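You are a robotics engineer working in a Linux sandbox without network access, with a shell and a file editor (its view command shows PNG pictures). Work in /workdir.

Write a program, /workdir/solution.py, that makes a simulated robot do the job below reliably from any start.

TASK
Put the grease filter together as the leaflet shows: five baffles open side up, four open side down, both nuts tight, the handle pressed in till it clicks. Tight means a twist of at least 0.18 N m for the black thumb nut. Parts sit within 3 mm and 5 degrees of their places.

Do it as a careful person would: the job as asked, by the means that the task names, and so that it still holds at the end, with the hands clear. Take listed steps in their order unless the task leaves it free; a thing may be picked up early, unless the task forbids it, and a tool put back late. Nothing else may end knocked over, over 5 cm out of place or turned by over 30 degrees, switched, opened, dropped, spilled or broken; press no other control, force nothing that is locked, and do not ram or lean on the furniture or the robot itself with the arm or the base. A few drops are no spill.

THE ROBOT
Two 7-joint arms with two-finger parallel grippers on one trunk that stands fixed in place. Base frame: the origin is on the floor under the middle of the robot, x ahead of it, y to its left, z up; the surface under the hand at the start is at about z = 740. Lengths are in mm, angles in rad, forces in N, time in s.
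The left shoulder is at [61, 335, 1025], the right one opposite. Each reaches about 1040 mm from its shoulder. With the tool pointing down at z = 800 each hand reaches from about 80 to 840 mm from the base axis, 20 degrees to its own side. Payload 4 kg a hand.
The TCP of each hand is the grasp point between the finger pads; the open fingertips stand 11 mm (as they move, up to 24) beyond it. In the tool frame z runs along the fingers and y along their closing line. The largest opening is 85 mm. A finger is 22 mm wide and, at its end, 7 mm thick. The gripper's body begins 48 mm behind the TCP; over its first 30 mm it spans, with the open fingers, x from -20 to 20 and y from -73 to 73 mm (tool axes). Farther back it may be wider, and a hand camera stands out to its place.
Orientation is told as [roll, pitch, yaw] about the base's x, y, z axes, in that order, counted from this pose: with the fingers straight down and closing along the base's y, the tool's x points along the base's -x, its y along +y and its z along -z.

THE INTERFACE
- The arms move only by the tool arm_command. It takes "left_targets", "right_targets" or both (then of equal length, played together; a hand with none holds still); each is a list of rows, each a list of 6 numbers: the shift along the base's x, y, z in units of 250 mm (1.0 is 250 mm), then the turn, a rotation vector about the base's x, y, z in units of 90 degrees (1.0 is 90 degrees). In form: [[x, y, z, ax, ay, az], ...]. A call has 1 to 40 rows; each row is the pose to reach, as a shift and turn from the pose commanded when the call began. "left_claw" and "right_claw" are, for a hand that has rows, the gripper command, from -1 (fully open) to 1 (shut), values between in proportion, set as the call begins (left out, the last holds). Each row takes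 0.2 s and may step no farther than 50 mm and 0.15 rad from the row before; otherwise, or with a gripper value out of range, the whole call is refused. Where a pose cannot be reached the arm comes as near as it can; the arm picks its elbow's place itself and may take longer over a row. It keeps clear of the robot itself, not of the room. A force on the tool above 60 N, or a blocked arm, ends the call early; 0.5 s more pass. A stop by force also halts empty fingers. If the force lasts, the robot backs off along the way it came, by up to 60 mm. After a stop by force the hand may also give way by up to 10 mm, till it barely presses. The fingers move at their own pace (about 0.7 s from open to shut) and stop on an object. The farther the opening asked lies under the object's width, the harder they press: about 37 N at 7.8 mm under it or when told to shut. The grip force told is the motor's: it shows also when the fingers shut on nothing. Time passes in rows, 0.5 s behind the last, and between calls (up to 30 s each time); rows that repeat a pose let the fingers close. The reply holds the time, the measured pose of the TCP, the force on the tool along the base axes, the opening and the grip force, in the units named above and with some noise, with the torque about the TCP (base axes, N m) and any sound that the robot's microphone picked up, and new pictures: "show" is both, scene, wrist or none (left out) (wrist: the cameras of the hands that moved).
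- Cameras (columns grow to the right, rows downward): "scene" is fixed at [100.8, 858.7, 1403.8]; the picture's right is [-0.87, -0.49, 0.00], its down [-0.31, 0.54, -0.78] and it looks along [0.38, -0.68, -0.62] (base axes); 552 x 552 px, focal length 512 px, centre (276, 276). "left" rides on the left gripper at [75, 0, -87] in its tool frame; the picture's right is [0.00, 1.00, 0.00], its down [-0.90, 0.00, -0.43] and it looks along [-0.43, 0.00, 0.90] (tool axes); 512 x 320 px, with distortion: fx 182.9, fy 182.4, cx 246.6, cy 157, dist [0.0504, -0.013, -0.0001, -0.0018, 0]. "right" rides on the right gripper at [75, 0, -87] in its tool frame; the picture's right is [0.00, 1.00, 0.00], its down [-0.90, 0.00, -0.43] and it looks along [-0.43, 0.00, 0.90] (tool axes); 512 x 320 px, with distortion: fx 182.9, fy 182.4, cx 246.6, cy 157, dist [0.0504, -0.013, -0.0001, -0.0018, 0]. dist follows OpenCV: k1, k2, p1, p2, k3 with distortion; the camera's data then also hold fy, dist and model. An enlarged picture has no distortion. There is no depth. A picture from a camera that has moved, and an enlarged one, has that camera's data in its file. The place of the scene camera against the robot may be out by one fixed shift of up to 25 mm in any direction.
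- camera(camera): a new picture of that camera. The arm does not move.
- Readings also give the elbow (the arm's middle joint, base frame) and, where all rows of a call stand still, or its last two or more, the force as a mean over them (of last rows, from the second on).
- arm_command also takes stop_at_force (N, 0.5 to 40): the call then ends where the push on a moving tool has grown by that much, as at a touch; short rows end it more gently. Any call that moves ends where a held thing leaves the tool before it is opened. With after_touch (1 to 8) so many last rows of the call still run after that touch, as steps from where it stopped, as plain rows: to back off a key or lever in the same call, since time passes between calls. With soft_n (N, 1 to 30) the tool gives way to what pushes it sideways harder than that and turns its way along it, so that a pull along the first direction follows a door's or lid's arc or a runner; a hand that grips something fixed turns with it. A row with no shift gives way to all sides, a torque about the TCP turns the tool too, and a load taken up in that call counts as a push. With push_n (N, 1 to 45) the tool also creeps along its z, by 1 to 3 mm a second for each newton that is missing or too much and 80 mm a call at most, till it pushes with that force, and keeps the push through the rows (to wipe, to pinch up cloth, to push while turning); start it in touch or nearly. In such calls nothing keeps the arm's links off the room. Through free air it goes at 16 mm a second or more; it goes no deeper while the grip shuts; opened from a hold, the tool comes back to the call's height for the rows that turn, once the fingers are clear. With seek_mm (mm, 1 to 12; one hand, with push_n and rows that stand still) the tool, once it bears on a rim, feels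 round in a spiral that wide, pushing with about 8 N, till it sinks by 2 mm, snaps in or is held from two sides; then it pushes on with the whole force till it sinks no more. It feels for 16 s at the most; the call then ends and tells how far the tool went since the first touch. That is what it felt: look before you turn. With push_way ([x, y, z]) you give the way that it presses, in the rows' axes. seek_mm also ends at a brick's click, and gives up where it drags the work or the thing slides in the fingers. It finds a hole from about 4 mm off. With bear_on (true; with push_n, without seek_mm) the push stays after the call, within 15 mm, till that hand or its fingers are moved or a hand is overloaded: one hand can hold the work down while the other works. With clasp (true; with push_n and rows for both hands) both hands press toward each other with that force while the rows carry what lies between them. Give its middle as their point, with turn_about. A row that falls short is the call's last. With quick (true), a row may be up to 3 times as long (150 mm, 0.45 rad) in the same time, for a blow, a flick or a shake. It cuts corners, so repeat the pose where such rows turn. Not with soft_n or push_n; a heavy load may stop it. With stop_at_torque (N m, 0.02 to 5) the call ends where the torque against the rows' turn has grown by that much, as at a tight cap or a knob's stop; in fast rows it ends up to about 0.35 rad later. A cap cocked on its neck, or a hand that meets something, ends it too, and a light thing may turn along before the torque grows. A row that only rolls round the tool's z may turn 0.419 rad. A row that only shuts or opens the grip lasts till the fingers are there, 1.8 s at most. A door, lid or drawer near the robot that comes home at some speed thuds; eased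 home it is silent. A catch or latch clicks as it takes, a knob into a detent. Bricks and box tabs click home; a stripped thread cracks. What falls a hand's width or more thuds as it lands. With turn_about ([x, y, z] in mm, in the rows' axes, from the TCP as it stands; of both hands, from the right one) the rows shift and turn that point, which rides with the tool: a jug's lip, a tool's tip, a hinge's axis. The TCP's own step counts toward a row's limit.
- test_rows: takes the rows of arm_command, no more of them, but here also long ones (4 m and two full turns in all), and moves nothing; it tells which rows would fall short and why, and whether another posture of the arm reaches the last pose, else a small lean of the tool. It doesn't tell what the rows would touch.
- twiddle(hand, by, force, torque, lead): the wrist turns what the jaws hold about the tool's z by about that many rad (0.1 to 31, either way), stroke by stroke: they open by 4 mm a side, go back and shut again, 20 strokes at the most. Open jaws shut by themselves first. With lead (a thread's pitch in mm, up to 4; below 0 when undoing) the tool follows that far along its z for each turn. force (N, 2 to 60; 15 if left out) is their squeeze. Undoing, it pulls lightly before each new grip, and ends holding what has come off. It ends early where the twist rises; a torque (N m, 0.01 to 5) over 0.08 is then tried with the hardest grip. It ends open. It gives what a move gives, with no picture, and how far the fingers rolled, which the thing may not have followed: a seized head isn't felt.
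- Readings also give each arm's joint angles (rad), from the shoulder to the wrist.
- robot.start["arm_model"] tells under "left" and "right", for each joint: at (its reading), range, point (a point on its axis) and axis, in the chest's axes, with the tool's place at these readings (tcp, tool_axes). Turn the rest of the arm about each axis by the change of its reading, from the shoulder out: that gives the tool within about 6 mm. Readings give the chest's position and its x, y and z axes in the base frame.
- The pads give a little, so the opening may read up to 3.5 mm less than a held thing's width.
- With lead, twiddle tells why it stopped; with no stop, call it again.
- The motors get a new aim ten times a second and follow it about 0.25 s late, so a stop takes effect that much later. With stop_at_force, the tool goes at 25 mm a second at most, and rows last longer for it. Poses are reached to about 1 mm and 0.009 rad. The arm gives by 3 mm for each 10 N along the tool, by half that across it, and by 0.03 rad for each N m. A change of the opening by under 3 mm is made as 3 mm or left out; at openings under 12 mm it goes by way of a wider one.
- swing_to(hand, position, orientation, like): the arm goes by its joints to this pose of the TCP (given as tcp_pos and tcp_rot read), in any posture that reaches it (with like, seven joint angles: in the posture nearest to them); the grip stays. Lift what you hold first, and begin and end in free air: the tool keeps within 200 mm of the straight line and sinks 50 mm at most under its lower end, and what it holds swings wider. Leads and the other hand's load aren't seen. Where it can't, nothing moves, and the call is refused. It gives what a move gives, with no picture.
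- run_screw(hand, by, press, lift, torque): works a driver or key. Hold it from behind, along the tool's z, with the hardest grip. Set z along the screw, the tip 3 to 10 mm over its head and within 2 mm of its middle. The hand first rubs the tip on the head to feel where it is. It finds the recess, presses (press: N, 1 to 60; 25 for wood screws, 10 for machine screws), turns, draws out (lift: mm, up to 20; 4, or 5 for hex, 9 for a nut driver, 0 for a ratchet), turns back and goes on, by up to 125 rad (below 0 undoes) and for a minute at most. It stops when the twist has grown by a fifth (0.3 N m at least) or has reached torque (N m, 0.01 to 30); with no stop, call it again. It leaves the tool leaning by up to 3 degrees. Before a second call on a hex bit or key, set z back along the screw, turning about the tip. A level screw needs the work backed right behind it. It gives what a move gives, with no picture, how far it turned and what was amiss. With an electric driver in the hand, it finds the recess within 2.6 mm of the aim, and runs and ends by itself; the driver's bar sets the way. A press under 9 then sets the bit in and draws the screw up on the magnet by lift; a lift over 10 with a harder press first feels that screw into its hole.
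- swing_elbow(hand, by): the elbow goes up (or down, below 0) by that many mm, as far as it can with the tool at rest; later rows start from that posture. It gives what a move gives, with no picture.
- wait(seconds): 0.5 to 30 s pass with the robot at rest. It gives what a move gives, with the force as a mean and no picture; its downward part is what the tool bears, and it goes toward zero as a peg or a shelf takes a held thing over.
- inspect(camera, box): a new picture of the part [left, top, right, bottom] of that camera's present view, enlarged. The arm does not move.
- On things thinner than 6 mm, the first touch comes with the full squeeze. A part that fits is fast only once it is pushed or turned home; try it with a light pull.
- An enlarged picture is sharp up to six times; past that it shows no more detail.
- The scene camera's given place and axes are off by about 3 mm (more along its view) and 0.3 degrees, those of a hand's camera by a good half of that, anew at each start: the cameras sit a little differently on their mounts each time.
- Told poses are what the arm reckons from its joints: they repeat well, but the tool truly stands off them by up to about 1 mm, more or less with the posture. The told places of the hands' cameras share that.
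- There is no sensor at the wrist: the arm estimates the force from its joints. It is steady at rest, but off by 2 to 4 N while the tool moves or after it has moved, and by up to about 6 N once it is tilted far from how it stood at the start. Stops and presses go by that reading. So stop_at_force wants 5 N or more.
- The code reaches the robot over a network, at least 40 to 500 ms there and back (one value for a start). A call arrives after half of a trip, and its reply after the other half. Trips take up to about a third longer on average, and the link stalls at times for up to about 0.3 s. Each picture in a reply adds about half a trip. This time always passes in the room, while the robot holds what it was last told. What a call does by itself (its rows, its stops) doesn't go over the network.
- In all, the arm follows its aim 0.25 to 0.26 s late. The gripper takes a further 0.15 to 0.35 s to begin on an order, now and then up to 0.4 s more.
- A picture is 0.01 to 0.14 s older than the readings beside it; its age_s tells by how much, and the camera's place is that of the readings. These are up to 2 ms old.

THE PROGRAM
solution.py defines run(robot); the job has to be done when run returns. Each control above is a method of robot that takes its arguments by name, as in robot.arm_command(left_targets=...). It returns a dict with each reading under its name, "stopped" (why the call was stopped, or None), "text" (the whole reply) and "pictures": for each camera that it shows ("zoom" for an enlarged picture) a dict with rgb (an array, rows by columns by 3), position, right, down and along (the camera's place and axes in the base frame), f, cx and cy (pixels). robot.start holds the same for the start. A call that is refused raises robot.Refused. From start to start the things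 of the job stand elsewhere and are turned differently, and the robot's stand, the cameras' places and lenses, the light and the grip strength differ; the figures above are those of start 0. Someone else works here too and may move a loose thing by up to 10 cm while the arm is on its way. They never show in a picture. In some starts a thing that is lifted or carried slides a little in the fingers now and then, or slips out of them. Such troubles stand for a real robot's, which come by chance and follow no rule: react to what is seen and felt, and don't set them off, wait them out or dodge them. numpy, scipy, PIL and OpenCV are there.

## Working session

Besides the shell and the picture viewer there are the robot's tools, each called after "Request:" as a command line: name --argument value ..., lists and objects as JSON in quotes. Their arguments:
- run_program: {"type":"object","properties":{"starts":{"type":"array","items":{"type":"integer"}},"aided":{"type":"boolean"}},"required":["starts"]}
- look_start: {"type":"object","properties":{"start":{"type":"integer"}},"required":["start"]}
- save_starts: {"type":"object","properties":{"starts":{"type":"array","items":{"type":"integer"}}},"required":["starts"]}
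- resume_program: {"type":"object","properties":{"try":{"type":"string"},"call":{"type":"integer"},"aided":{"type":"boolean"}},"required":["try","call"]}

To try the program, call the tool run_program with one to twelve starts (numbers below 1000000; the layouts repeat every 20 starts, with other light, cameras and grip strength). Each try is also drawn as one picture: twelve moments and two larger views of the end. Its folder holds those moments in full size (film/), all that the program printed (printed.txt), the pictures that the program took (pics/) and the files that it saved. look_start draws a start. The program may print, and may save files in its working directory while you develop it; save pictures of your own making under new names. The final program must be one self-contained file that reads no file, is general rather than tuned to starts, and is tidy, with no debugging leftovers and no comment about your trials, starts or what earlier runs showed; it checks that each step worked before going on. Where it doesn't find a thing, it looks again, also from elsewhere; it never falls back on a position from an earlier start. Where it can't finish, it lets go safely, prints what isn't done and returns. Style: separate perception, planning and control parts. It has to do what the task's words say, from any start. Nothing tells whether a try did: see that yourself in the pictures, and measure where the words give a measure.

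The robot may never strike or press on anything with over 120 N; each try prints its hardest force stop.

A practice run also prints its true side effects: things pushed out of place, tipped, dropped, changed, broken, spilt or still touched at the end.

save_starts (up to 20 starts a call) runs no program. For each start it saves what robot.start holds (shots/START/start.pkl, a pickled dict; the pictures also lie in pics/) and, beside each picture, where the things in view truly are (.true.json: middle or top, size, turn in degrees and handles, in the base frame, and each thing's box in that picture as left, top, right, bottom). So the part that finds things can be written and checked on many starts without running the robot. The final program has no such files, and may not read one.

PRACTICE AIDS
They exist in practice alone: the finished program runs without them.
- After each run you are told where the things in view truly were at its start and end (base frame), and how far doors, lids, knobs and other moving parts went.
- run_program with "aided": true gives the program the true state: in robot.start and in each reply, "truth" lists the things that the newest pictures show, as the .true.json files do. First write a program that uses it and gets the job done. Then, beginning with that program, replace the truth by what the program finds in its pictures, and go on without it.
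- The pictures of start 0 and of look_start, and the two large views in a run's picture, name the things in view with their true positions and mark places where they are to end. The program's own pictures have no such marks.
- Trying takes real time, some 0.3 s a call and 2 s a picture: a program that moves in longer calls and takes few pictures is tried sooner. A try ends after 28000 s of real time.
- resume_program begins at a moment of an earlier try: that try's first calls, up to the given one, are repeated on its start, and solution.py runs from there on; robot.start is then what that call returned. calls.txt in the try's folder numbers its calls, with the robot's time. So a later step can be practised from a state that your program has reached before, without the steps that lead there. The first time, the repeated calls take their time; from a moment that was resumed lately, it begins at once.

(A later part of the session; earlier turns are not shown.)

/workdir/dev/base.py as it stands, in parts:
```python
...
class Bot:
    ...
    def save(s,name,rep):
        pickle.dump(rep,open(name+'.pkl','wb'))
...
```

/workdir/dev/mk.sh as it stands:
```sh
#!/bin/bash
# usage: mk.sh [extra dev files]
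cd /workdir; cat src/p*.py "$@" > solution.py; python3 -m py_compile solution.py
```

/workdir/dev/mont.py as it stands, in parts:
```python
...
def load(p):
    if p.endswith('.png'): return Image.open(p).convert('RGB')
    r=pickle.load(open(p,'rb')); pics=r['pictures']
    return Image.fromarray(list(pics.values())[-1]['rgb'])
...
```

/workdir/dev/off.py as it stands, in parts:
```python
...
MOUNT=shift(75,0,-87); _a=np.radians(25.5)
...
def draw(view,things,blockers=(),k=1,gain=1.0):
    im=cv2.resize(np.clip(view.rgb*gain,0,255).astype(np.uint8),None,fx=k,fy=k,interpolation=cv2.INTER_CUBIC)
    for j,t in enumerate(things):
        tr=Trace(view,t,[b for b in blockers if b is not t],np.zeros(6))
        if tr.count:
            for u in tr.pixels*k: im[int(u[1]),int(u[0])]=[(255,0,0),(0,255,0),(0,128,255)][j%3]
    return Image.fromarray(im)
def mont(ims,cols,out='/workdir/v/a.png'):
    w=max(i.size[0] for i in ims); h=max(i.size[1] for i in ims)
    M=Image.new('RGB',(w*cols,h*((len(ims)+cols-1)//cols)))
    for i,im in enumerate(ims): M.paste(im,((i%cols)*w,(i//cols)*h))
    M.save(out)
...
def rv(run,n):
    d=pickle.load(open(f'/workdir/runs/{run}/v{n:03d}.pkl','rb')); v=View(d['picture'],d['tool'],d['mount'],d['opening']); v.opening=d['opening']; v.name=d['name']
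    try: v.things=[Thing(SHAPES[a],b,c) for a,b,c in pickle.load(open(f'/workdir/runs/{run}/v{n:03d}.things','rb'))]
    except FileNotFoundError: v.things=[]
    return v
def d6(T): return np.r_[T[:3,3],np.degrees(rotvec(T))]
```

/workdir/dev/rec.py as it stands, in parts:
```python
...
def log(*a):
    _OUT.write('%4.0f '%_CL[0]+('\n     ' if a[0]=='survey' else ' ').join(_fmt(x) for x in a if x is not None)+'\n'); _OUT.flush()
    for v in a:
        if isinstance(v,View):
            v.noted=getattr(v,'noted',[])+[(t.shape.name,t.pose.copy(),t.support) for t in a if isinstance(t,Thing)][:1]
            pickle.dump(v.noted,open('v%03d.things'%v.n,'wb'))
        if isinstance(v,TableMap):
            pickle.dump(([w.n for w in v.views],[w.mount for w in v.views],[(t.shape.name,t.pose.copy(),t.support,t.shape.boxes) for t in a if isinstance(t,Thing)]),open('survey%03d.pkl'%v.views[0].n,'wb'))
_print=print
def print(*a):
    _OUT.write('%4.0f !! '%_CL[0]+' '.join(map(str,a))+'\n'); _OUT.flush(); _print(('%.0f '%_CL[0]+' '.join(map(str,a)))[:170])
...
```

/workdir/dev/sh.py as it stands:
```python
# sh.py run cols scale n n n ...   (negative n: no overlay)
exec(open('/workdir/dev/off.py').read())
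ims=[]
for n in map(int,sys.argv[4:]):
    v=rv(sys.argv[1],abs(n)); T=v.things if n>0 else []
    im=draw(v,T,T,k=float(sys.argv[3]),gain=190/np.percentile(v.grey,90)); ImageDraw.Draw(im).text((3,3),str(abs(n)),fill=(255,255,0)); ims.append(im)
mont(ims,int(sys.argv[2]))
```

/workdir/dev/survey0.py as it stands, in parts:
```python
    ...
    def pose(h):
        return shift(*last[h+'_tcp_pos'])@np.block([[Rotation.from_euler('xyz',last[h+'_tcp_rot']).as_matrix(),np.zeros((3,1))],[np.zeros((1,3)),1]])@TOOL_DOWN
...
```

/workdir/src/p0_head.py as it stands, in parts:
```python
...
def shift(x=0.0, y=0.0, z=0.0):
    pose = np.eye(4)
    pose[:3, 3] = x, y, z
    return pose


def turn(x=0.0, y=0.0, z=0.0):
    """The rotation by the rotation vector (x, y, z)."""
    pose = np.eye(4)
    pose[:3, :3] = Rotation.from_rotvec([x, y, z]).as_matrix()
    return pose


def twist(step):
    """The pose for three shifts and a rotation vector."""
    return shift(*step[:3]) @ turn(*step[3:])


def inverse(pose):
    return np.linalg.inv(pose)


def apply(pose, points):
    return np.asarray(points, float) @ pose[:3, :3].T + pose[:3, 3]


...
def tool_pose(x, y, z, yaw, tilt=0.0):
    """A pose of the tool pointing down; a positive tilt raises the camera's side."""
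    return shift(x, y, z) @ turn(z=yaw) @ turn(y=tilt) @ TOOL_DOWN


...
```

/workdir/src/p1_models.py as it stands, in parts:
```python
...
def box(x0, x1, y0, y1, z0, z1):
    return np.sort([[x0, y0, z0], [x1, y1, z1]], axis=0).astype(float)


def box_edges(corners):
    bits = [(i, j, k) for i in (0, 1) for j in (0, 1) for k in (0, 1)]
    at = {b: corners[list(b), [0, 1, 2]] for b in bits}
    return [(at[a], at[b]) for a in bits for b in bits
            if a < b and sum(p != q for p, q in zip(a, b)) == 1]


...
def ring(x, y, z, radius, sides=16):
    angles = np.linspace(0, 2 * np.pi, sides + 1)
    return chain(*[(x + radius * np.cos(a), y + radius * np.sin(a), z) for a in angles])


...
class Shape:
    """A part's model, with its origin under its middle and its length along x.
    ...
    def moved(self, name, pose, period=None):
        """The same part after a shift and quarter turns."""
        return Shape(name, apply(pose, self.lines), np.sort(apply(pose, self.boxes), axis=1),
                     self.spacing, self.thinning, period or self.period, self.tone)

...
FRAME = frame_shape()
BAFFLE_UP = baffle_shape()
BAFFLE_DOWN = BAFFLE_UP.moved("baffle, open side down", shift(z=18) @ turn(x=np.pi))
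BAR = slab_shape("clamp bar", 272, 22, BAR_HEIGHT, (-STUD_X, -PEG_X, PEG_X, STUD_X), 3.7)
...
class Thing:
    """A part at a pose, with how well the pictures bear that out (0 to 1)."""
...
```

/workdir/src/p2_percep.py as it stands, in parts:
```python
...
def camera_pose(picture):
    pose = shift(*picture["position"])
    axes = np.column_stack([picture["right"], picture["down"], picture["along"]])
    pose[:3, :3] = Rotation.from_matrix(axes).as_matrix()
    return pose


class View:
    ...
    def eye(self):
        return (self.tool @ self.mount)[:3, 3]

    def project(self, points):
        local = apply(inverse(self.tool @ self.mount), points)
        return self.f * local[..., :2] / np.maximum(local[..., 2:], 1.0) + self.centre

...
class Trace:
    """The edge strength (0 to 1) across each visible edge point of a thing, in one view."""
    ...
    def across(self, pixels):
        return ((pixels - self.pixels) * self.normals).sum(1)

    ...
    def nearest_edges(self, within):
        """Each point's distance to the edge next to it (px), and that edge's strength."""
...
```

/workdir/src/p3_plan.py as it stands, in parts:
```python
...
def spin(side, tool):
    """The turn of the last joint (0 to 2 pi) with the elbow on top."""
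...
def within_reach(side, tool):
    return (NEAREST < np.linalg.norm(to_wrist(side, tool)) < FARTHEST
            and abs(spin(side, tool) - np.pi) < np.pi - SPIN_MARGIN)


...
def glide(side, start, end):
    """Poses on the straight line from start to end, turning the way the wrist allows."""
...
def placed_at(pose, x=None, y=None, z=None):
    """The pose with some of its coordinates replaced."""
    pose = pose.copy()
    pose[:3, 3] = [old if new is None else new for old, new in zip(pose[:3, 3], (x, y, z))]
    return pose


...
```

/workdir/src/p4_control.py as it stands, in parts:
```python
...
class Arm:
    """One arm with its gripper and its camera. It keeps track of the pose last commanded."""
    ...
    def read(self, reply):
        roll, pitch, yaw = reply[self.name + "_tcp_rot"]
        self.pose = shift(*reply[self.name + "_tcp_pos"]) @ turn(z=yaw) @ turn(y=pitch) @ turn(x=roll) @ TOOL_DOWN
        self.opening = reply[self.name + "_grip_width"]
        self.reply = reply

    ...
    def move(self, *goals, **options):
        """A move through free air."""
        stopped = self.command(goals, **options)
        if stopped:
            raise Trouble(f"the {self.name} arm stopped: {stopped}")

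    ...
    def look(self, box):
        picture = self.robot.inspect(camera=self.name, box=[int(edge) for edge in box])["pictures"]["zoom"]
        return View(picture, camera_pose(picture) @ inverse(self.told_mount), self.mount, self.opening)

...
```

```bash
cd /workdir; grep -n "" runs/014_start21/calls.txt | sed -n 58,75p | cut -c1-220; grep -v "^     " runs/014_start21/log.txt | sed -n 1,14p | cut -c1-170; python3 - <<'E'
import pickle,numpy as np
np.set_printoptions(precision=2,suppress=True)
for s in (20,21,22,25):
    d=pickle.load(open(f'/workdir/runs/014_start{s}/survey001.pkl','rb')); print(s,d[1][0][:3,3],d[1][-1][:3,3])
E
```

```text
58:58 103.7 s inspect
59:59 104.7 s arm_command
60:60 106.7 s arm_command
61:61 112.7 s arm_command
62:62 114.5 s arm_command
63:63 115.7 s arm_command
64:64 118.0 s arm_command
65:65 118.2 s inspect
66:66 124.9 s arm_command
67:67 125.0 s inspect
68:68 126.5 s arm_command
69:69 128.8 s arm_command
70:70 130.7 s arm_command
71:71 132.5 s arm_command
72:72 133.7 s arm_command
73:73 138.5 s arm_command
74:74 140.0 s arm_command
75:75 140.1 s inspect
  58 survey
  58 plan side 1 cost 7.6 <up [519. 228. 740.] 0.3 s=0.63> grasp [25.  17.4  5.5] tilt 0 w 2 seat [-100.    0.    3.]
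  92 examine #25 <up [518.2 226.9 740. ] 0.2 s=0.86> <down [519.1 227.1 740. ] 0.5 s=0.68> [-0.7 -1.1]
  98 grip l [542.6 244.3 768.6] w=2.4 F=[1.5, 0.6, -0.5] 
 102 hold #26 <up [ 552.2 -118.7  818.5] 1.1 s=0.71> [-0.1  1.   0.1  0.2 -0.6  0.2]
 102 frame #26 <frame [548.3 -18.9 740.2] 91.1 s=0.59> [-0.7  0.8]
 104 hold #27 <up [ 551.1 -118.4  784.5] 1.0 s=0.66> [ 0.  -0.  -1.1  0.2 -0.5 -0.1]
 104 frame #27 <frame [548.4 -18.6 740.1] 91.0 s=0.71> [0.1 0.3]
 107 lowered l [ 576.5 -101.7  794.2] w=2.4 F=[0.5, 0.2, 0.1] touch [  0.6   0.4 -22.3  -0.3   0.6  -0.1]
 113 sought l [ 573.9 -102.2  771. ] w=2.4 F=[0.7, 0.6, 0.0]  sides; the commanded pose is now the measured one [-1.6  0.7  0.9  0.9 -8.  -0. ]
 118 frame #28 <frame [546.3 -18.5 739.6] 90.5 s=0.69> [-2.1  0. ]
 118 confirm #28 <up [ 546.9 -119.7  745.4] 0.7 s=0.78> [-0.4 -1.1  2.4  0.   0.   0.1]
 118 plan side 1 cost 5.2 <up [515.5 168.5 740. ] 0.1 s=0.68> grasp [-25.  -17.4   5.5] tilt 0 w 2 seat [100.   0.   3.]
 125 examine #29 <up [515.7 167.9 740. ] 0.1 s=0.71> <down [515.1 167.8 740. ] 0.4 s=0.59> [ 0.2 -0.6]
20 [ 75.88   0.02 -86.97] [ 76.06   0.71 -86.8 ]
21 [ 75.87   0.12 -84.5 ] [ 76.4   -1.74 -86.96]
22 [ 72.92   1.54 -85.09] [ 76.46  -0.39 -89.11]
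25 [ 77.35   0.03 -90.44] [ 74.69  -0.64 -89.53]
```

```bash
cd /workdir; cat > dev/x_touch.py <<'E'
def resume(robot,mounts):
    st=dict(robot.camera(camera='left')); pics=dict(st['pictures']); pics.update(robot.camera(camera='right')['pictures'])
    base=dict(robot.wait(seconds=0.5)); base['pictures']=pics
    class P:
        start=base
        def __getattr__(s,k): return getattr(robot,k)
    arms={n:Arm(P(),n) for n in mounts}
    for n,a in arms.items(): a.mount=placed_at(a.mount,*mounts[n])
    return arms
def zoom(a,pt,half=42):
    l=apply(inverse(a.pose@a.mount),pt); u=a.lens['f']*l[:2]/l[2]+(a.lens['cx'],a.lens['cy'])
    h=np.array([half,half*0.625]); u=np.clip(u,h,(512,320)-h); return a.look(np.rint([*u-h,*u+h]))
def run(robot):
    _print(robot.start['text'][-400:])
    A=resume(robot,dict(right=(75.87,0.12,-84.5),left=(76.4,-1.74,-86.96))); L,R=A['left'],A['right']
    _print(L.pose)
    zoom(L,[645,-117,770]); zoom(L,[455,-120,770])
    for x in (640,460):
        R.move(*glide(-1,R.aim,tool_pose(x,-330,1000,np.pi/2)),rest=1)
        R.move(tool_pose(x,-300,880,np.pi/2,0.6),rest=2)
        R.look([0,0,512,320]); zoom(R,[x,-118,775])
        R.move(tool_pose(x,-330,1000,np.pi/2))
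E
dev/mk.sh dev/rec.py dev/x_touch.py; python3 - <<'E'
exec(open('/workdir/dev/off.py').read())
v=rv('014_start21',27); print(v.tool, v.eye)
for x in (640,460):
    T=tool_pose(x,-300,880,np.pi/2,0.6); print(spin(-1,T),within_reach(-1,T),(T@MOUNT)[:3,2:])
    T=tool_pose(x,-300,880,-np.pi/2,-0.6); print(spin(-1,T),within_reach(-1,T),(T@MOUNT)[:3,2:])
    T=tool_pose(x,-300,880,-np.pi/2,0.6); print(spin(-1,T),within_reach(-1,T),(T@MOUNT)[:3,2:])
E
```

```text
[[   1.      0.02   -0.01  576.24]
 [   0.02   -1.      0.   -101.61]
 [  -0.01   -0.     -1.    813.71]
 [   0.      0.      0.      1.  ]] [653.77 -98.83 899.64]
5.257138923096775 True [[  -0.    640.  ]
 [  -0.15 -312.78]
 [  -0.99  994.15]]
2.1155462695069818 True [[   0.    640.  ]
 [  -0.86 -188.98]
 [  -0.5   909.46]]
1.077719054848298 True [[  -0.    640.  ]
 [   0.15 -287.22]
 [  -0.99  994.15]]
5.566266630330013 True [[  -0.    460.  ]
 [  -0.15 -312.78]
 [  -0.99  994.15]]
2.4246739767402197 True [[   0.    460.  ]
 [  -0.86 -188.98]
 [  -0.5   909.46]]
0.7698139834883169 True [[  -0.    460.  ]
 [   0.15 -287.22]
 [  -0.99  994.15]]
```

```bash
cd /workdir; python3 - <<'E'
s=open('dev/x_touch.py').read()
s=s.replace("R.move(tool_pose(x,-300,880,np.pi/2,0.6),rest=2)","R.move(tool_pose(x+(-40 if x>600 else 40),-235,880,np.pi/2,-0.35),rest=2)").replace("R.look([0,0,512,320]); zoom(R,[x,-118,775])","zoom(R,[x,-118,775],50)")
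open('dev/x_touch.py','w').write(s)
E
dev/mk.sh dev/rec.py dev/x_touch.py
```

```text
(no output)
```

Request:
resume_program --try "runs/014_start21" --call 60

```text
start 21: the program ran to its end; ended at 123 s after 13 calls; force stops 0; side effects: baffle is still touched; picture: runs/015_start21/film.png
truly, at the start (base frame, mm): 
truly, at the end (base frame, mm): 
, 1.562, -0.021, 1.363, 2.149]
right_elbow: [139.9, -377.2, 1435.0]
left joints allow a turn about the tool's z of: [4.014, -2.618]
chest position: [-0.1, -0.0, 1024.8]
chest axes: [[1.0, 0.0, 0.0001], [0.0, 1.0, 0.0], [-0.0001, 0.0, 1.0]]
stopped in row 1 (left hand): the force on the tool changed by as much as was asked; the commanded pose now lies on the row's line, as far along as the tool got
[[   1.     0.    -0.   576.3]
 [   0.    -1.    -0.  -101.8]
 [  -0.     0.    -1.   794.9]
 [   0.     0.     0.     1. ]]
```

```bash
cd /workdir; python3 dev/sh.py 015_start21 2 1.5 -1 -2 -3 -4
```

```text
(no output)
```

View /workdir/v/a.png

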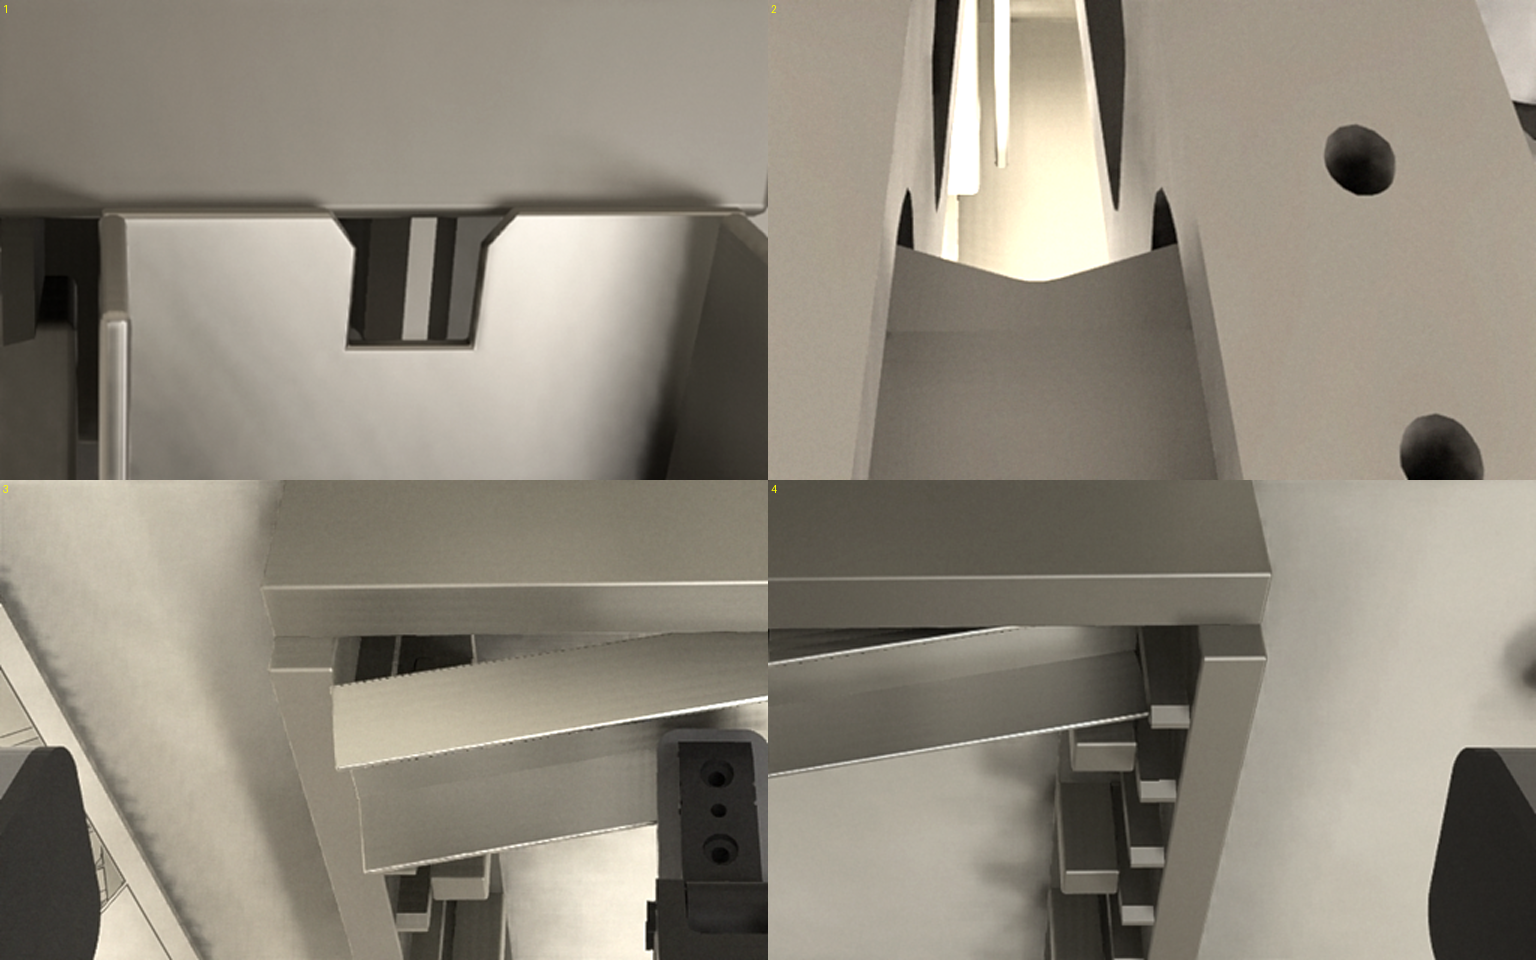

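```bash
cd /workdir; cat > dev/adj.py <<'E'
exec(open('/workdir/dev/off.py').read())
import re
def logged(run,kinds):
    out=[]
    for l in open(f'/workdir/runs/{run}/log.txt'):
        m=re.match(r' *\d+ (\w+) #(\d+) ',l)
        if m and m[1] in kinds and int(m[2]) not in out: out.append(int(m[2]))
    return out
def adjust(make,p0,obs,fix=(),rounds=(2.0,1.5,1.2,1.0,1.0,1.0),sig=None):
    """obs: (view,pose,blockers,sigma6)"""
    keys=[k for k in p0 if k not in fix]; p=dict(p0); poses=[o[1].copy() for o in obs]; acc=[np.zeros(6) for o in obs]
    for within in rounds:
        sh=make(p)
        # line id and fraction of each point
        L=sh.lines; d=L[:,1]-L[:,0]; n2=(d*d).sum(1)
        def locate(P,T):
            fr=((P[:,None]-L[:,0])*d).sum(2)/n2; off=np.linalg.norm(P[:,None]-L[:,0]-np.clip(fr,0,1)[...,None]*d,axis=2); i=off.argmin(1); return i,fr[np.arange(len(P)),i]
        dL=[(make({**p,k:p[k]+0.01}).lines-L)/0.01 for k in keys]
        S=np.eye(len(keys))*0.5; b=-0.5*np.array([p[k]-p0[k] for k in keys]); back=[]; tot=[]
        for j,(v,_,bl,sg) in enumerate(obs):
            t=Trace(v,Thing(sh,poses[j]),bl,np.zeros(6))
            if t.count<10: back.append(None); continue
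            dist,st=t.nearest_edges(within); w=st**2/(1+(dist/(0.6*within))**2)**2
            i,fr=locate(t.local,None)
            G=np.column_stack([t.across(v.project(apply(poses[j],t.local+0.01*(D[i,0]*(1-fr[:,None])+D[i,1]*fr[:,None]))))/0.01 for D in dL])
            J=t.jacobian; P=np.diag(3/np.asarray(sg,float)**2)
            A=J.T@(J*w[:,None])+P; B=J.T@(G*w[:,None]); r=J.T@(w*dist)-P@acc[j]; Ai=np.linalg.inv(A)
            S+=G.T@(G*w[:,None])-B.T@Ai@B; b+=G.T@(w*dist)-B.T@Ai@r; back.append((Ai,B,r)); tot.append(w.mean())
        dp=np.linalg.solve(S,b)
        for k,x in zip(keys,dp): p[k]+=x
        for j,e in enumerate(back):
            if e: st=e[0]@(e[2]-e[1]@dp); poses[j]=poses[j]@twist(st); acc[j]+=st
    print({k:round(float(x),2) for k,x in p.items()},'w=%.3f'%np.mean(tot)); print('sd',dict(zip(keys,np.sqrt(np.diag(np.linalg.inv(S))).round(2))))
    return p,poses,np.array(acc)
E
cat > dev/adj_frame.py <<'E'
exec(open('/workdir/dev/adj.py').read())
def mk(p):
    lines,boxes=[],[]
    for s in (1,-1):
        walls=[box(-p['xw'],p['xw'],s*p['yi'],s*p['yo'],0,p['hl']),box(s*p['xi'],s*p['xo'],-p['ys'],p['ys'],0,p['hs'])]
        posts=[box(k*25-p['pw'],k*25+p['pw'],s*p['p0'],s*p['p1'],p['zl'],p['zp']) for k in (-3,-1,1,3)]
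        for solid in walls+posts: lines+=[(a,b) for a,b in box_edges(solid) if max(a[2],b[2])>10]
        lines+=[((-120.5,s*p['yl'],p['zl']),(120.5,s*p['yl'],p['zl'])),((-133.8,s*p['yb'],0),(133.8,s*p['yb'],0)),((s*p['xb'],-107.8,0),(s*p['xb'],107.8,0)),((s*p['xbi'],-76.5,0),(s*p['xbi'],76.5,0))]
        boxes+=walls+posts+[box(s*127-3,s*127+3,-3,3,31,56)]
        for x in np.arange(-4,5)*25:
            boxes.append(box(x-2.3,x+2.3,s*89,s*96.6,0,30))
            for t in (1,-1): lines.append(((x+t*p['rt'],s*p['yr'],p['zt']),(x+t*p['rt'],s*96.6,p['zt'])))
            lines.append(((x-p['rt'],s*p['yr'],p['zt']),(x+p['rt'],s*p['yr'],p['zt'])))
    return Shape('frame',lines,boxes,spacing=3.0)
obs=[];tag=[]
for run in ('014_start20','014_start21','014_start22','014_start25'):
    for n in logged(run,('frame',))[:45]:
        v=rv(run,n); F=[t for t in v.things if t.shape is FRAME]
        if not F or F[0].support<0.6: continue
        pose=F[0].pose.copy(); pose[2,3]=740
        obs.append((v,pose,[t for t in v.things if t.shape is not FRAME],[5,5,1,0.004,0.004,0.05])); tag.append(run+v.name)
print(len(obs))
p,poses,acc=adjust(mk,dict(xw=120.5,xi=120.5,xo=133.8,yi=96.6,yo=107.8,ys=107.8,hl=38.2,hs=31.2,pw=4.7,p0=76.4,p1=88.6,zl=3,zp=28.6,yl=76.5,yb=107.8,xb=133.8,xbi=120.5,rt=0.7,yr=89,zt=37),obs,fix=('zl',))
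tag=np.array(tag)
for t in np.unique(tag): print(t,(tag==t).sum(),(acc[tag==t]*[1,1,1,57,57,57]).mean(0)[2],acc[tag==t].std(0)[2])
E
time python3 dev/adj_frame.py
```

```text
102
{'xw': 119.72, 'xi': 120.17, 'xo': 133.74, 'yi': 96.23, 'yo': 107.63, 'ys': 107.84, 'hl': 37.72, 'hs': 30.05, 'pw': 4.79, 'p0': 76.32, 'p1': 88.63, 'zl': 3.0, 'zp': 27.37, 'yl': 76.14, 'yb': 107.91, 'xb': 133.67, 'xbi': 120.08, 'rt': 0.68, 'yr': 88.96, 'zt': 37.74} w=0.334
sd {'xw': np.float64(0.05), 'xi': np.float64(0.04), 'xo': np.float64(0.05), 'yi': np.float64(0.05), 'yo': np.float64(0.05), 'ys': np.float64(0.06), 'hl': np.float64(0.08), 'hs': np.float64(0.07), 'pw': np.float64(0.02), 'p0': np.float64(0.05), 'p1': np.float64(0.05), 'zp': np.float64(0.07), 'yl': np.float64(0.05), 'yb': np.float64(0.1), 'xb': np.float64(0.1), 'xbi': np.float64(0.05), 'rt': np.float64(0.01), 'yr': np.float64(0.05), 'zt': np.float64(0.06)}
014_start20left 21 0.1259930644417588 0.25930569179647134
014_start20right 18 -0.031839530479998726 0.34354736815126496
014_start21left 25 0.21191661990404717 0.2360512683288395
014_start21right 15 0.16524110678009807 0.19030813945836333
014_start22left 12 -0.3005578469639176 0.14902870464611287
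014_start25left 8 -0.13365624334063025 0.17955723395915818
014_start25right 3 0.30012726679288737 0.19922177694914223
real	0m12.476s
user	0m11.674s
sys	0m0.735s
```

```bash
cd /workdir; cat > dev/adj_parts.py <<'E'
exec(open('/workdir/dev/adj.py').read())
RUNS=('014_start20','014_start21','014_start22','014_start25')
def collect(shape,kinds=('examine',),minsup=0.55):
    obs=[]
    for run in RUNS:
        for n in logged(run,kinds):
            v=rv(run,n); T=[t for t in v.things if t.shape is shape]
            if T and T[0].support>minsup: obs.append((v,T[0].pose,[t for t in v.things if t.shape is not shape],[5,5,0.3,0.003,0.003,0.05]))
    print(shape.name,len(obs)); return obs
def baffle(p):
    lines, boxes = [], [box(-87.5, 87.5, -18, 18, 0, 1.2)]
    for s in (1, -1):
        boxes += [box(-95, 95, s * 16.8, s * 18, 0, 18), box(-95, 95, s * 3.8, s * 18, 0, 1.2)]
        lines += [((-95, s * y, z), (95, s * y, z)) for y, z in ((p['yt'], p['h']), (p['yb'], p['zb']), (p['yi'], 1.2))]
        for z in (0, 1.2):
            lines.append(((s * p['xn'], -3.8, z), (s * p['xn'], 3.8, z)))
            for t in (1, -1):
                lines += [((s * p['xe'], t * 17, z), (s * p['xe'], t * 5.2, z)), ((s * 93.5, t * p['yn'], z), (s * 87.5, t * p['yn'], z))]
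        lines += [((s * p['xe'], t * p['yv'], 1.2), (s * p['xe'], t * p['yv'], 18)) for t in (1, -1)]
    return Shape("b", lines, boxes, thinning=1)
P=dict(yt=17.7,h=18,yb=17.8,zb=0,yi=16.8,xn=87.5,xe=95,yn=3.8,yv=17.5)
adjust(baffle,P,collect(BAFFLE_UP),fix=('h','zb'))
adjust(lambda p:baffle(p).moved('d',shift(z=18)@turn(x=np.pi)),P,collect(BAFFLE_DOWN),fix=('h','zb'))
def slab(p):
    lines=[l for h in (-p['h1'],-p['h0'],p['h0'],p['h1']) for l in ring(h,0,12,p['r'],12)]
    for z,x,y in ((0,p['xb'],p['yb']),(12,p['x'],p['y'])):
        for s in (1,-1): lines+=[((-132,s*y,z),(132,s*y,z)),((s*x,-8,z),(s*x,8,z))]
    return Shape('bar',lines,[box(-135.5,135.5,-10.5,10.5,0,12)],spacing=1.0)
adjust(slab,dict(h0=36,h1=127,r=3.7,x=135.8,y=10.8,xb=135.8,yb=10.8),collect(BAR))
E
time python3 dev/adj_parts.py 2>&1 | sed 's/np.float64//g'; grep -E "examine|handover|!!|nut|handle" runs/014_start20/log.txt | tail -42 | cut -c1-140
```

```text
baffle, open side up 20
{'yt': 17.62, 'h': 18.0, 'yb': 17.8, 'zb': 0.0, 'yi': 17.02, 'xn': 87.46, 'xe': 95.0, 'yn': 3.77, 'yv': 17.1} w=0.313
sd {'yt': (0.02), 'yb': (1.41), 'yi': (0.03), 'xn': (0.07), 'xe': (0.06), 'yn': (0.06), 'yv': (0.09)}
baffle, open side down 8
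{'yt': 17.7, 'h': 18.0, 'yb': 17.87, 'zb': 0.0, 'yi': 16.8, 'xn': 87.47, 'xe': 94.87, 'yn': 3.65, 'yv': 16.98} w=0.607
sd {'yt': (1.41), 'yb': (0.02), 'yi': (1.41), 'xn': (0.14), 'xe': (0.13), 'yn': (0.06), 'yv': (0.31)}
clamp bar 2
{'h0': 35.95, 'h1': 127.0, 'r': 3.46, 'x': 135.8, 'y': 11.08, 'xb': 135.8, 'yb': 11.87} w=0.607
sd {'h0': (0.15), 'h1': (1.41), 'r': (0.1), 'x': (1.41), 'y': (0.03), 'xb': (1.41), 'yb': (0.04)}
     <handle block [ 350.1 -350.1  740. ] 90.1 s=0.88>
     <nut [324.6 106.4 740. ] 0.0 s=0.85>
     <nut [ 349.8 -227.8  740. ] 0.0 s=0.85>
     <handle, lying [ 289.5 -243.1  740. ] -86.9 s=0.78>
  95 examine #25 <up [458.8 208.3 740. ] 174.6 s=0.80> <down [459.  208.1 740. ] 174.6 s=0.66> [ 1.3 -2.6]
 130 examine #29 <up [547.3 128.6 740. ] 170.6 s=0.80> <down [546.8 128.3 740. ] 170.9 s=0.67> [-0.4  2.2]
 166 examine #33 <up [515.2 290.2 740. ] -0.2 s=0.62> <down [513.3 290.  740. ] -0.0 s=0.38> [ 1.5 -2.3]
 207 !! Setback with the inner baffles, open side up: the baffle, open side up does not go into its seat
     <handle block [ 350.  -350.1  740. ] 90.1 s=0.89>
     <nut [324.6 106.4 740. ] 0.0 s=0.86>
     <nut [ 349.6 -227.9  740. ] 0.0 s=0.84>
     <handle, lying [ 289.5 -243.2  740. ] -86.8 s=0.78>
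 299 examine #54 <up [516.  287.4 740. ] -0.7 s=0.60> <down [514.3 287.3 740. ] -0.5 s=0.42> [ 1.2 -2.6]
 345 examine #58 <up [532.5 374.1 740. ] 179.0 s=0.60> <down [530.9 374.  740. ] 179.3 s=0.38> [ 1.2 -2.4]
 373 examine #62 <up [603.4 474.8 740. ] 173.9 s=0.62> <down [601.6 474.5 740. ] 174.1 s=0.48> [ 1.3 -2.7]
 406 examine #66 <down [ 518.3 -280.7  740. ] 5.6 s=0.94> <up [ 517.8 -280.7  740. ] 5.6 s=0.24> [-2.   0.6]
 431 examine #70 <down [ 479.8 -355.3  740. ] 6.9 s=0.95> <up [ 479.6 -355.4  740. ] 6.9 s=0.28> [ 0.2 -0.7]
 461 examine #74 <down [ 528.3 -464.   740. ] 5.5 s=0.90> <up [ 530.1 -463.9  740. ] 5.5 s=0.33> [-2.   0.5]
 497 examine #78 <down [ 530.5 -207.9  740. ] 5.2 s=0.89> <up [ 532.9 -207.5  740. ] 5.3 s=0.49> [-0.9  0.2]
 526 examine #82 <clamp bar [312.1 435.9 740. ] 99.3 s=0.84> [ 0.3 -1.3]
 548 plan side -1 cost 1.6 <nut [ 349.6 -227.9  740. ] 0.0 s=0.84> grasp [0. 0. 4.] tilt 0 w 28 seat [-127.     0.    43.2]
 558 examine #86 <nut [ 350.  -228.2  740. ] 0.0 s=0.67> [ 0.4 -0.4]
 568 hold #87 <nut [619.2 -64.6 813.6] -0.1 s=0.91> [-0.1 -0.   0.7 -0.1  0.4 -0.3]
 569 hold #88 <nut [618.9 -60.9 802.3] 0.7 s=0.90> [ 0.   0.1  0.   0.3 -0.5  0.2]
 818 confirm #89 <nut [617.2 -62.  785. ] 0.3 s=0.79> [0.  1.1 1.8 0.  0.  0. ]
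 818 plan side -1 cost 0.9 <nut [324.6 106.4 740. ] 0.0 s=0.86> grasp [0. 0. 4.] tilt 0 w 28 seat [127.    0.   43.2]
 823 examine #90 <nut [326.  106.2 740. ] 0.0 s=0.65> [ 1.4 -0.2]
 832 hold #91 <nut [363.  -44.7 814.1] -2.1 s=0.86> [-0.6 -0.2  0.6  0.5  0.9 -0.2]
 833 hold #92 <nut [365.7 -42.  802.3] -2.4 s=0.87> [-0.1  0.1  0.  -0.3  0.7 -0.1]
1095 confirm #93 <nut [362.3 -45.2 785. ] -1.8 s=0.47> [-3.3 -0.   1.8  0.   0.  -0. ]
1095 plan side 1 cost 1.2 <handle, lying [ 288.9 -242.8  740. ] -87.4 s=0.78> grasp [36.   5.5  3.9] tilt 0 w 16 seat [ 0.   0.  43.2]
1105 examine #94 <handle, lying [ 289.2 -245.8  740. ] -87.0 s=0.11> [ 0.3 -3. ]
1105 !! Setback with the handle: no handle, lying is where one was seen
     <handle block [ 349.9 -350.   740. ] 90.1 s=0.90>
     <handle, in its block [ 423.4 -673.1  740. ] 92.7 s=0.50>
1156 !! Setback with the handle: the seats of the handle are out of reach
     <handle block [ 349.9 -350.   740. ] 90.0 s=0.89>
     <handle, in its block [ 424.5 -634.6  740. ] 90.0 s=0.51>
1209 !! Setback with the handle: the seats of the handle are out of reach
1209 !! Given up: the seats of the handle are out of reach
1209 !! Not done: handle
real	0m2.355s
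user	0m2.402s
sys	0m0.115s
```

```bash
cd /workdir; python3 - <<'E'
exec(open('/workdir/dev/off.py').read())
ims=[]
for run,n in (('014_start20',94),('014_start20',93),('014_start20',90),('014_start25',33),('014_start20',33),('014_start20',82)):
    v=rv(run,n); T=v.things
    im=draw(v,T,T,k=1.5,gain=190/np.percentile(v.grey,90)); ImageDraw.Draw(im).text((3,3),run+str(n),fill=(255,255,0)); ims.append(im)
mont(ims,2)
E
```

```text
(no output)
```

View /workdir/v/a.png

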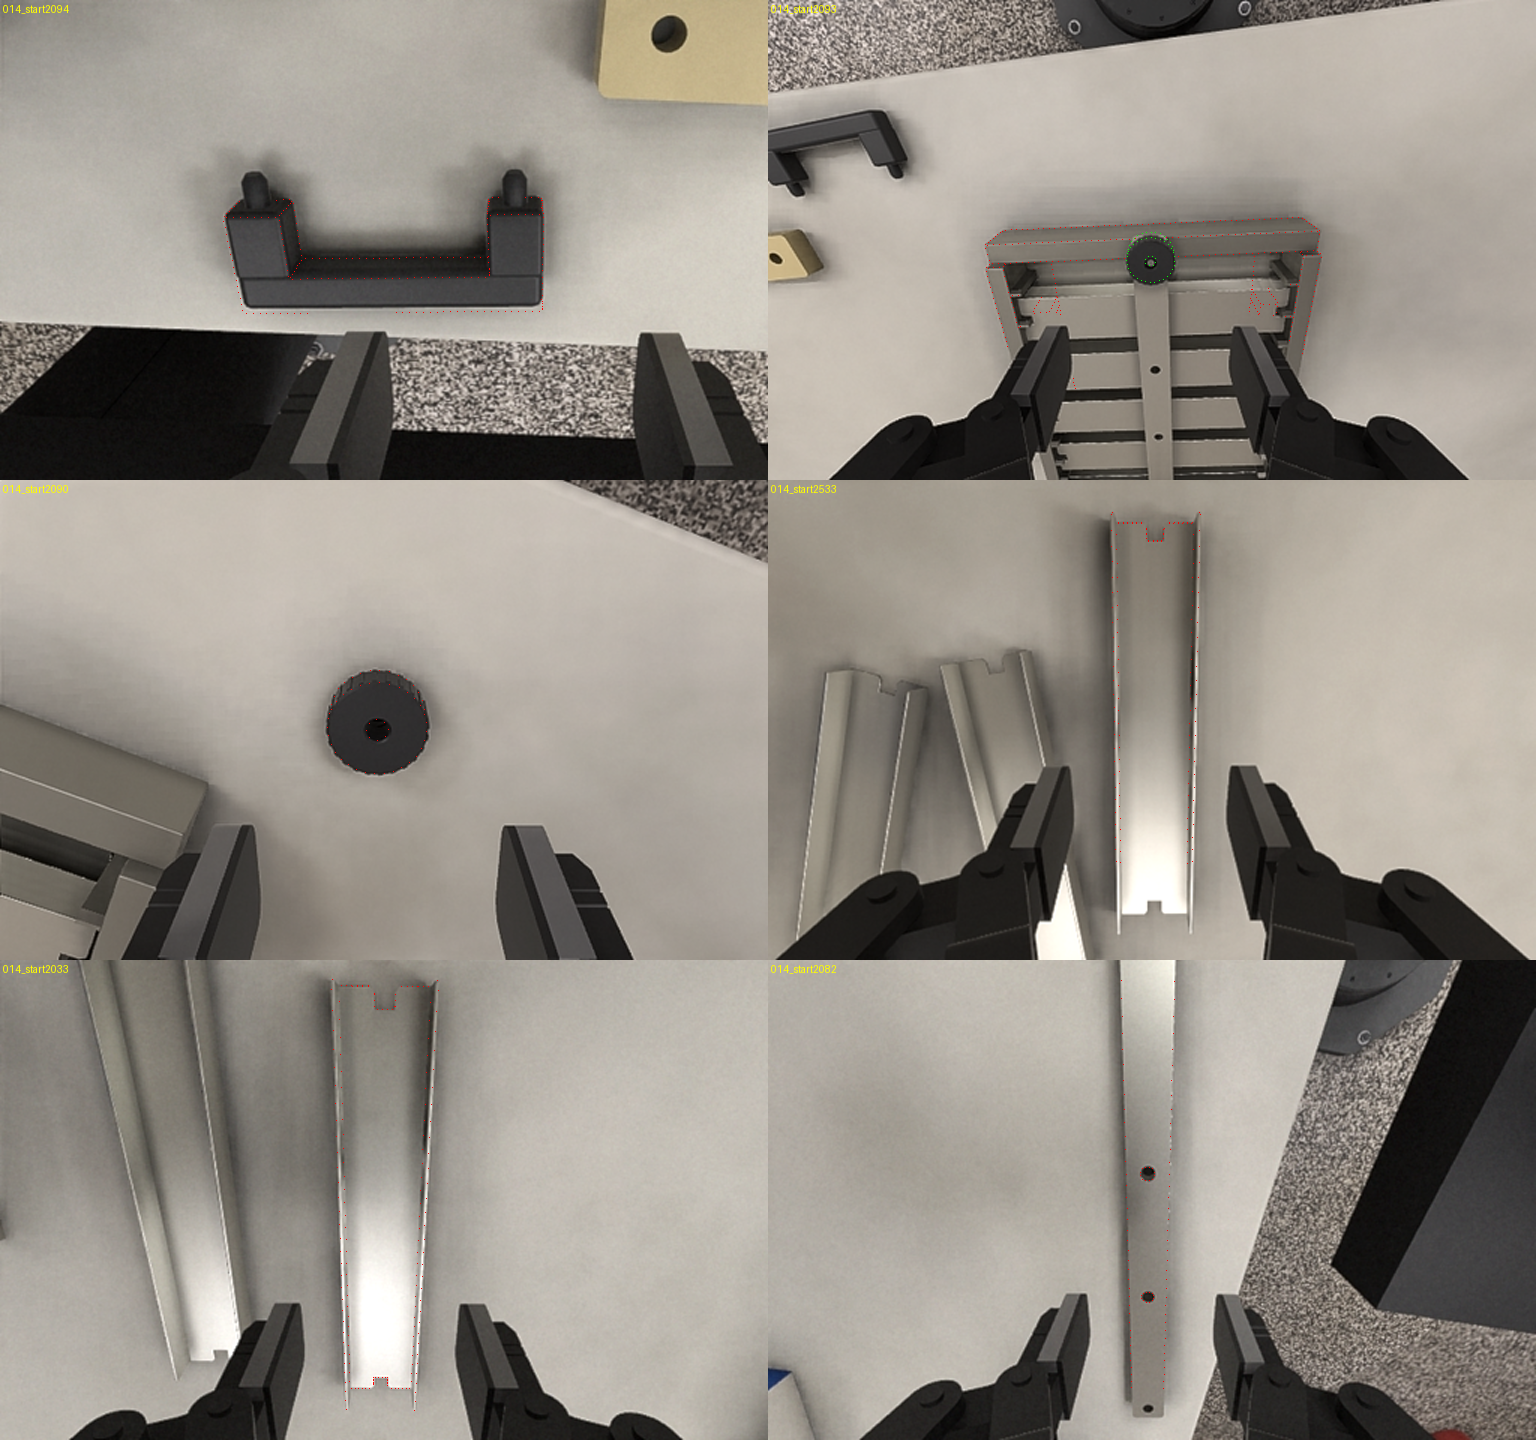

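```bash
cd /workdir; grep -v "^     " runs/014_start20/log.txt | grep -E "plan|hold|frame|lowered|sought" | sed -n 1,44p | cut -c1-135 | sed 's/ sides; the commanded pose is now the measured one//'; python3 - <<'E'
exec(open('/workdir/dev/off.py').read())
for s in (20,21,22,25):
  for n in (1,20):
    v=rv(f'014_start{s}',n); told=inverse(v.tool)@camera_pose(v.picture); d=pickle.load(open(f'/workdir/runs/014_start{s}/survey001.pkl','rb'))
    print(s,v.name,d6(inverse(MOUNT)@told),told[:3,3],d[1][0 if n==1 else -1][:3,3]-told[:3,3],v.f,v.centre)
E
```

```text
  60 plan side 1 cost 8.3 <up [457.5 210.9 740. ] 174.8 s=0.61> grasp [-25.   17.4   5.5] tilt 0 w 2 seat [100.   0.   3.]
 106 hold #26 <up [389.6 -47.9 817.3] -93.2 s=0.68> [ 1.1  1.  -0.1  0.2  0.1 -0.2]
 106 frame #26 <frame [490.2 -53.1 739.9] 176.8 s=0.53> [ 2.6 -1.3]
 108 hold #27 <up [391.6 -47.6 785. ] -93.0 s=0.73> [-0.1  0.3  0.7 -0.3 -0.1  0.2]
 108 frame #27 <frame [490.8 -53.1 739.9] 176.9 s=0.76> [0.6 0. ]
 112 lowered l [408.2 -21.5 772. ] w=2.3 F=[2.1, -0.1, 0.4] touch [ 1.1 -0.2 -1.   0.   0.1 -0. ]
 117 frame #28 <frame [490.7 -53.4 739.3] 176.8 s=0.64> [-0.1 -0.3]
 117 plan side -1 cost 7.7 <up [547.7 126.4 740. ] 170.6 s=0.60> grasp [25.  17.4  5.5] tilt 0 w 2 seat [-100.    0.    3.]
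 141 hold #30 <up [588.3 -59.8 818.3] 86.6 s=0.75> [ 0.4  1.   0.4 -0.6  0.1 -0.1]
 141 frame #30 <frame [487.2 -53.1 737.6] 176.9 s=0.81> [-3.5  0.2]
 143 hold #31 <up [584.6 -60.3 784.2] 86.5 s=0.73> [ 0.  -0.  -0.1 -0.1  0.1 -0.1]
 143 frame #31 <frame [487.2 -53.  739.1] 176.9 s=0.81> [-0.   0.1]
 146 lowered r [571.9 -34.1 786.3] w=2.3 F=[1.6, -1.4, -2.0] touch [ -0.8  -0.5 -14.8  -0.1  -0.6   0.1]
 150 sought r [572.7 -32.9 770.7] w=2.3 F=[1.3, -0.6, 1.5]  [ 0.4  0.5  0.8 -0.9  4.4
 155 frame #32 <frame [486.5 -53.7 737.8] 176.8 s=0.84> [-0.7 -0.7]
 155 plan side 1 cost 4.0 <up [513.7 292.5 740. ] 0.0 s=0.59> grasp [0.  0.  3.8] tilt 0 w 36 seat [50.  0.  3.]
 176 hold #34 <up [438.4 -51.8 817.7] 86.2 s=0.72> [ 0.4 -0.2  0.1 -0.1  0.8 -0.5]
 176 frame #34 <frame [490.4 -54.1 738.7] 176.8 s=0.78> [ 3.9 -0.4]
 178 hold #35 <up [441.4 -51.6 784.8] 86.6 s=0.73> [-0.2  0.2  0.3  0.  -0.7 -0.1]
 178 frame #35 <frame [490.2 -53.7 739. ] 176.7 s=0.80> [-0.2  0.4]
 181 lowered l [440.3 -51.3 803.4] w=36.0 F=[0.2, -1.9, -1.1] touch [ -0.1  -0.1 -34.    0.2  -0.4  -0.2]
 184 sought l [439.8 -50.7 787.2] w=36.0 F=[0.7, -0.3, 1.8]  [  0.5  -0.6 -17.8   0. 
 186 hold #36 <up [442.  -52.1 789.6] 87.5 s=0.62> [ 0.1 -0.5  5.5 -0.4 10.8  0.7]
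 186 frame #36 <frame [490.2 -54.1 738.8] 176.7 s=0.84> [-0.  -0.3]
 189 lowered l [441.1 -56.4 803.6] w=36.0 F=[1.1, -0.3, 0.5] touch [  6.8   1.1 -39.6  -0.3  -0.2  -0. ]
 194 sought l [439.2 -56.1 787.9] w=36.0 F=[1.3, 0.3, -0.2]  [  4.   -0.7 -24.1   1. 
 196 hold #37 <up [440.6 -52.4 785.1] 87.7 s=0.55> [-0.4  1.3  0.2 -0.1  0.2  0.5]
 196 frame #37 <frame [490.3 -53.8 738.9] 176.7 s=0.78> [0.1 0.3]
 199 lowered l [441.1 -55.2 791.2] w=36.0 F=[1.2, -1.0, -2.1] touch [  5.1  -0.2 -27.5  -0.   -0.3   0.1]
 206 sought l [439.5 -53.5 768.3] w=36.0 F=[1.0, -3.2, -1.5]  [ 2.2 -1.7 -4.7 -0.3  4
 269 plan side 1 cost 4.0 <up [514.8 290.1 740. ] -0.5 s=0.61> grasp [0.  0.  3.8] tilt 0 w 36 seat [50.  0.  3.]
 310 hold #55 <up [440.9 -50.  817.3] 86.1 s=0.69> [ 0.2 -0.2 -0.  -0.4  0.6 -0.1]
 310 frame #55 <frame [492.2 -53.6 739. ] 176.2 s=0.83> [ 2.7 -1.4]
 312 hold #56 <up [443.8 -50.5 783.8] 86.0 s=0.73> [ 0.2  0.1 -0.8  0.3 -0.  -0.1]
 312 frame #56 <frame [492.2 -53.4 739. ] 176.2 s=0.81> [-0.   0.2]
 315 lowered l [442.3 -50.5 804.5] w=36.0 F=[1.6, -0.6, -0.4] touch [  0.6   0.1 -33.8  -0.2  -0.3   0. ]
 334 sought l [444.1 -48.  769.4] w=36.0 F=[-3.5, 1.7, 6.5]  [ 2.9  1.8  1.3  0.1 -0.1  0.5]
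 339 frame #57 <frame [494.2 -53.6 738.8] 175.8 s=0.78> [ 2.1 -0.2]
 339 plan side 1 cost 4.4 <up [531.3 376.5 740. ] 179.1 s=0.62> grasp [0.  0.  3.8] tilt 0 w 36 seat [-50.   0.   3.]
 357 hold #59 <up [546.1 -58.4 816.2] -94.3 s=0.68> [ 0.4  0.4 -1.2  0.2 -0.5 -0. ]
 357 frame #59 <frame [494.2 -53.3 737.9] 175.8 s=0.81> [-0.1  0.3]
 358 hold #60 <up [545.5 -57.3 786. ] -94.4 s=0.76> [ 0.1 -0.1  1.5 -0.3 -0.3 -0.1]
 358 frame #60 <frame [494.1 -53.  738.2] 175.8 s=0.77> [-0.1  0.3]
 362 lowered l [543.8 -56.3 769.8] w=36.0 F=[1.0, 3.2, 0.5]  [ 0.2  0.1 -0.2  0.1 -0.4  0. ]
20 right [ 0.29 -1.62 -0.77 -0.08  0.07 -0.06] [ 76.8    0.29 -87.  ] [-0.92 -0.26  0.03] 323.4 [239.3 270.3]
20 left [-1.15  0.29 -1.08 -0.11  0.04 -0.01] [ 75.2   -1.15 -88.1 ] [0.85 1.86 1.3 ] 432.5 [256.5  17.3]
21 right [-1.4  -0.41 -0.31  0.01  0.09 -0.02] [ 75.5  -1.4 -87.1] [0.37 1.52 2.6 ] 323.4 [239.3 270.3]
21 left [-0.2   0.71 -0.33  0.04  0.08 -0.04] [ 74.5  -0.2 -87.6] [ 1.9  -1.54  0.64] 432.5 [256.5  17.3]
22 right [ 0.57 -1.13 -0.65  0.04  0.03 -0.03] [ 76.3    0.57 -87.1 ] [-3.38  0.96  2.01] 323.4 [239.3 270.3]
22 left [-0.9  -0.02 -1.12  0.04  0.05 -0.05] [ 75.5  -0.9 -88. ] [ 0.96  0.51 -1.11] 432.5 [256.5  17.3]
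25 right [ 0.39  0.81  0.39  0.05  0.07 -0.03] [ 74.1    0.39 -87.  ] [ 3.25 -0.36 -3.44] 323.4 [239.3 270.3]
25 left [ 0.3   0.35 -0.5   0.04  0.11 -0.07] [ 74.9   0.3 -87.6] [-0.21 -0.94 -1.93] 432.5 [256.5  17.3]
```

```bash
cd /workdir; ls runs/011_start8 runs/012_start8 runs/013_start8 | tr '\n' ' ' | cut -c1-900; echo; python3 - <<'E'
exec(open('/workdir/dev/off.py').read())
v=rv('014_start20',94); w=rv('014_start20',90)
a=Image.fromarray(np.clip(v.rgb[90:230,130:390]*2.6,0,255).astype(np.uint8)).resize((1040,560),Image.BICUBIC)
b=Image.fromarray(np.clip(w.rgb[100:240,190:310]*2.6,0,255).astype(np.uint8)).resize((480,560),Image.BICUBIC)
M=Image.new('RGB',(1520,560)); M.paste(a,(0,0)); M.paste(b,(1040,0)); M.save('v/a.png'); print(v.f,v.eye,v.things[0].at)
E
```

```text
runs/011_start8: calls.txt film film.png pics printed.txt solution.py v001.pkl v002.pkl v003.pkl v004.pkl v005.pkl v006.pkl v007.pkl v007.things v008.pkl v008.things v009.pkl v009.things v010.pkl v010.things v011.pkl v011.things v012.pkl v012.things v013.pkl v013.things v014.pkl v014.things v015.pkl v015.things v016.pkl v016.things v017.pkl v017.things v018.pkl v018.things v019.pkl v019.things v020.pkl v020.things v021.pkl v021.things v022.pkl v022.things v023.pkl v023.things v024.pkl v024.things v025.pkl v025.things v026.pkl v026.things v027.pkl v027.things v028.pkl v028.things v029.pkl v029.things v030.pkl v030.things v031.pkl v031.things v032.pkl v032.things v033.pkl v033.things v034.pkl v034.things v035.pkl v035.things v036.pkl v036.things  runs/012_start8: calls.txt film film.png pics printed.txt solution.py v001.pkl v001.things v002.pkl v002.things v003.pkl v003.things v004.pkl v00

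459.8 [ 372.03 -278.72  927.7 ] [ 289.17 -245.8   740.  ]
```

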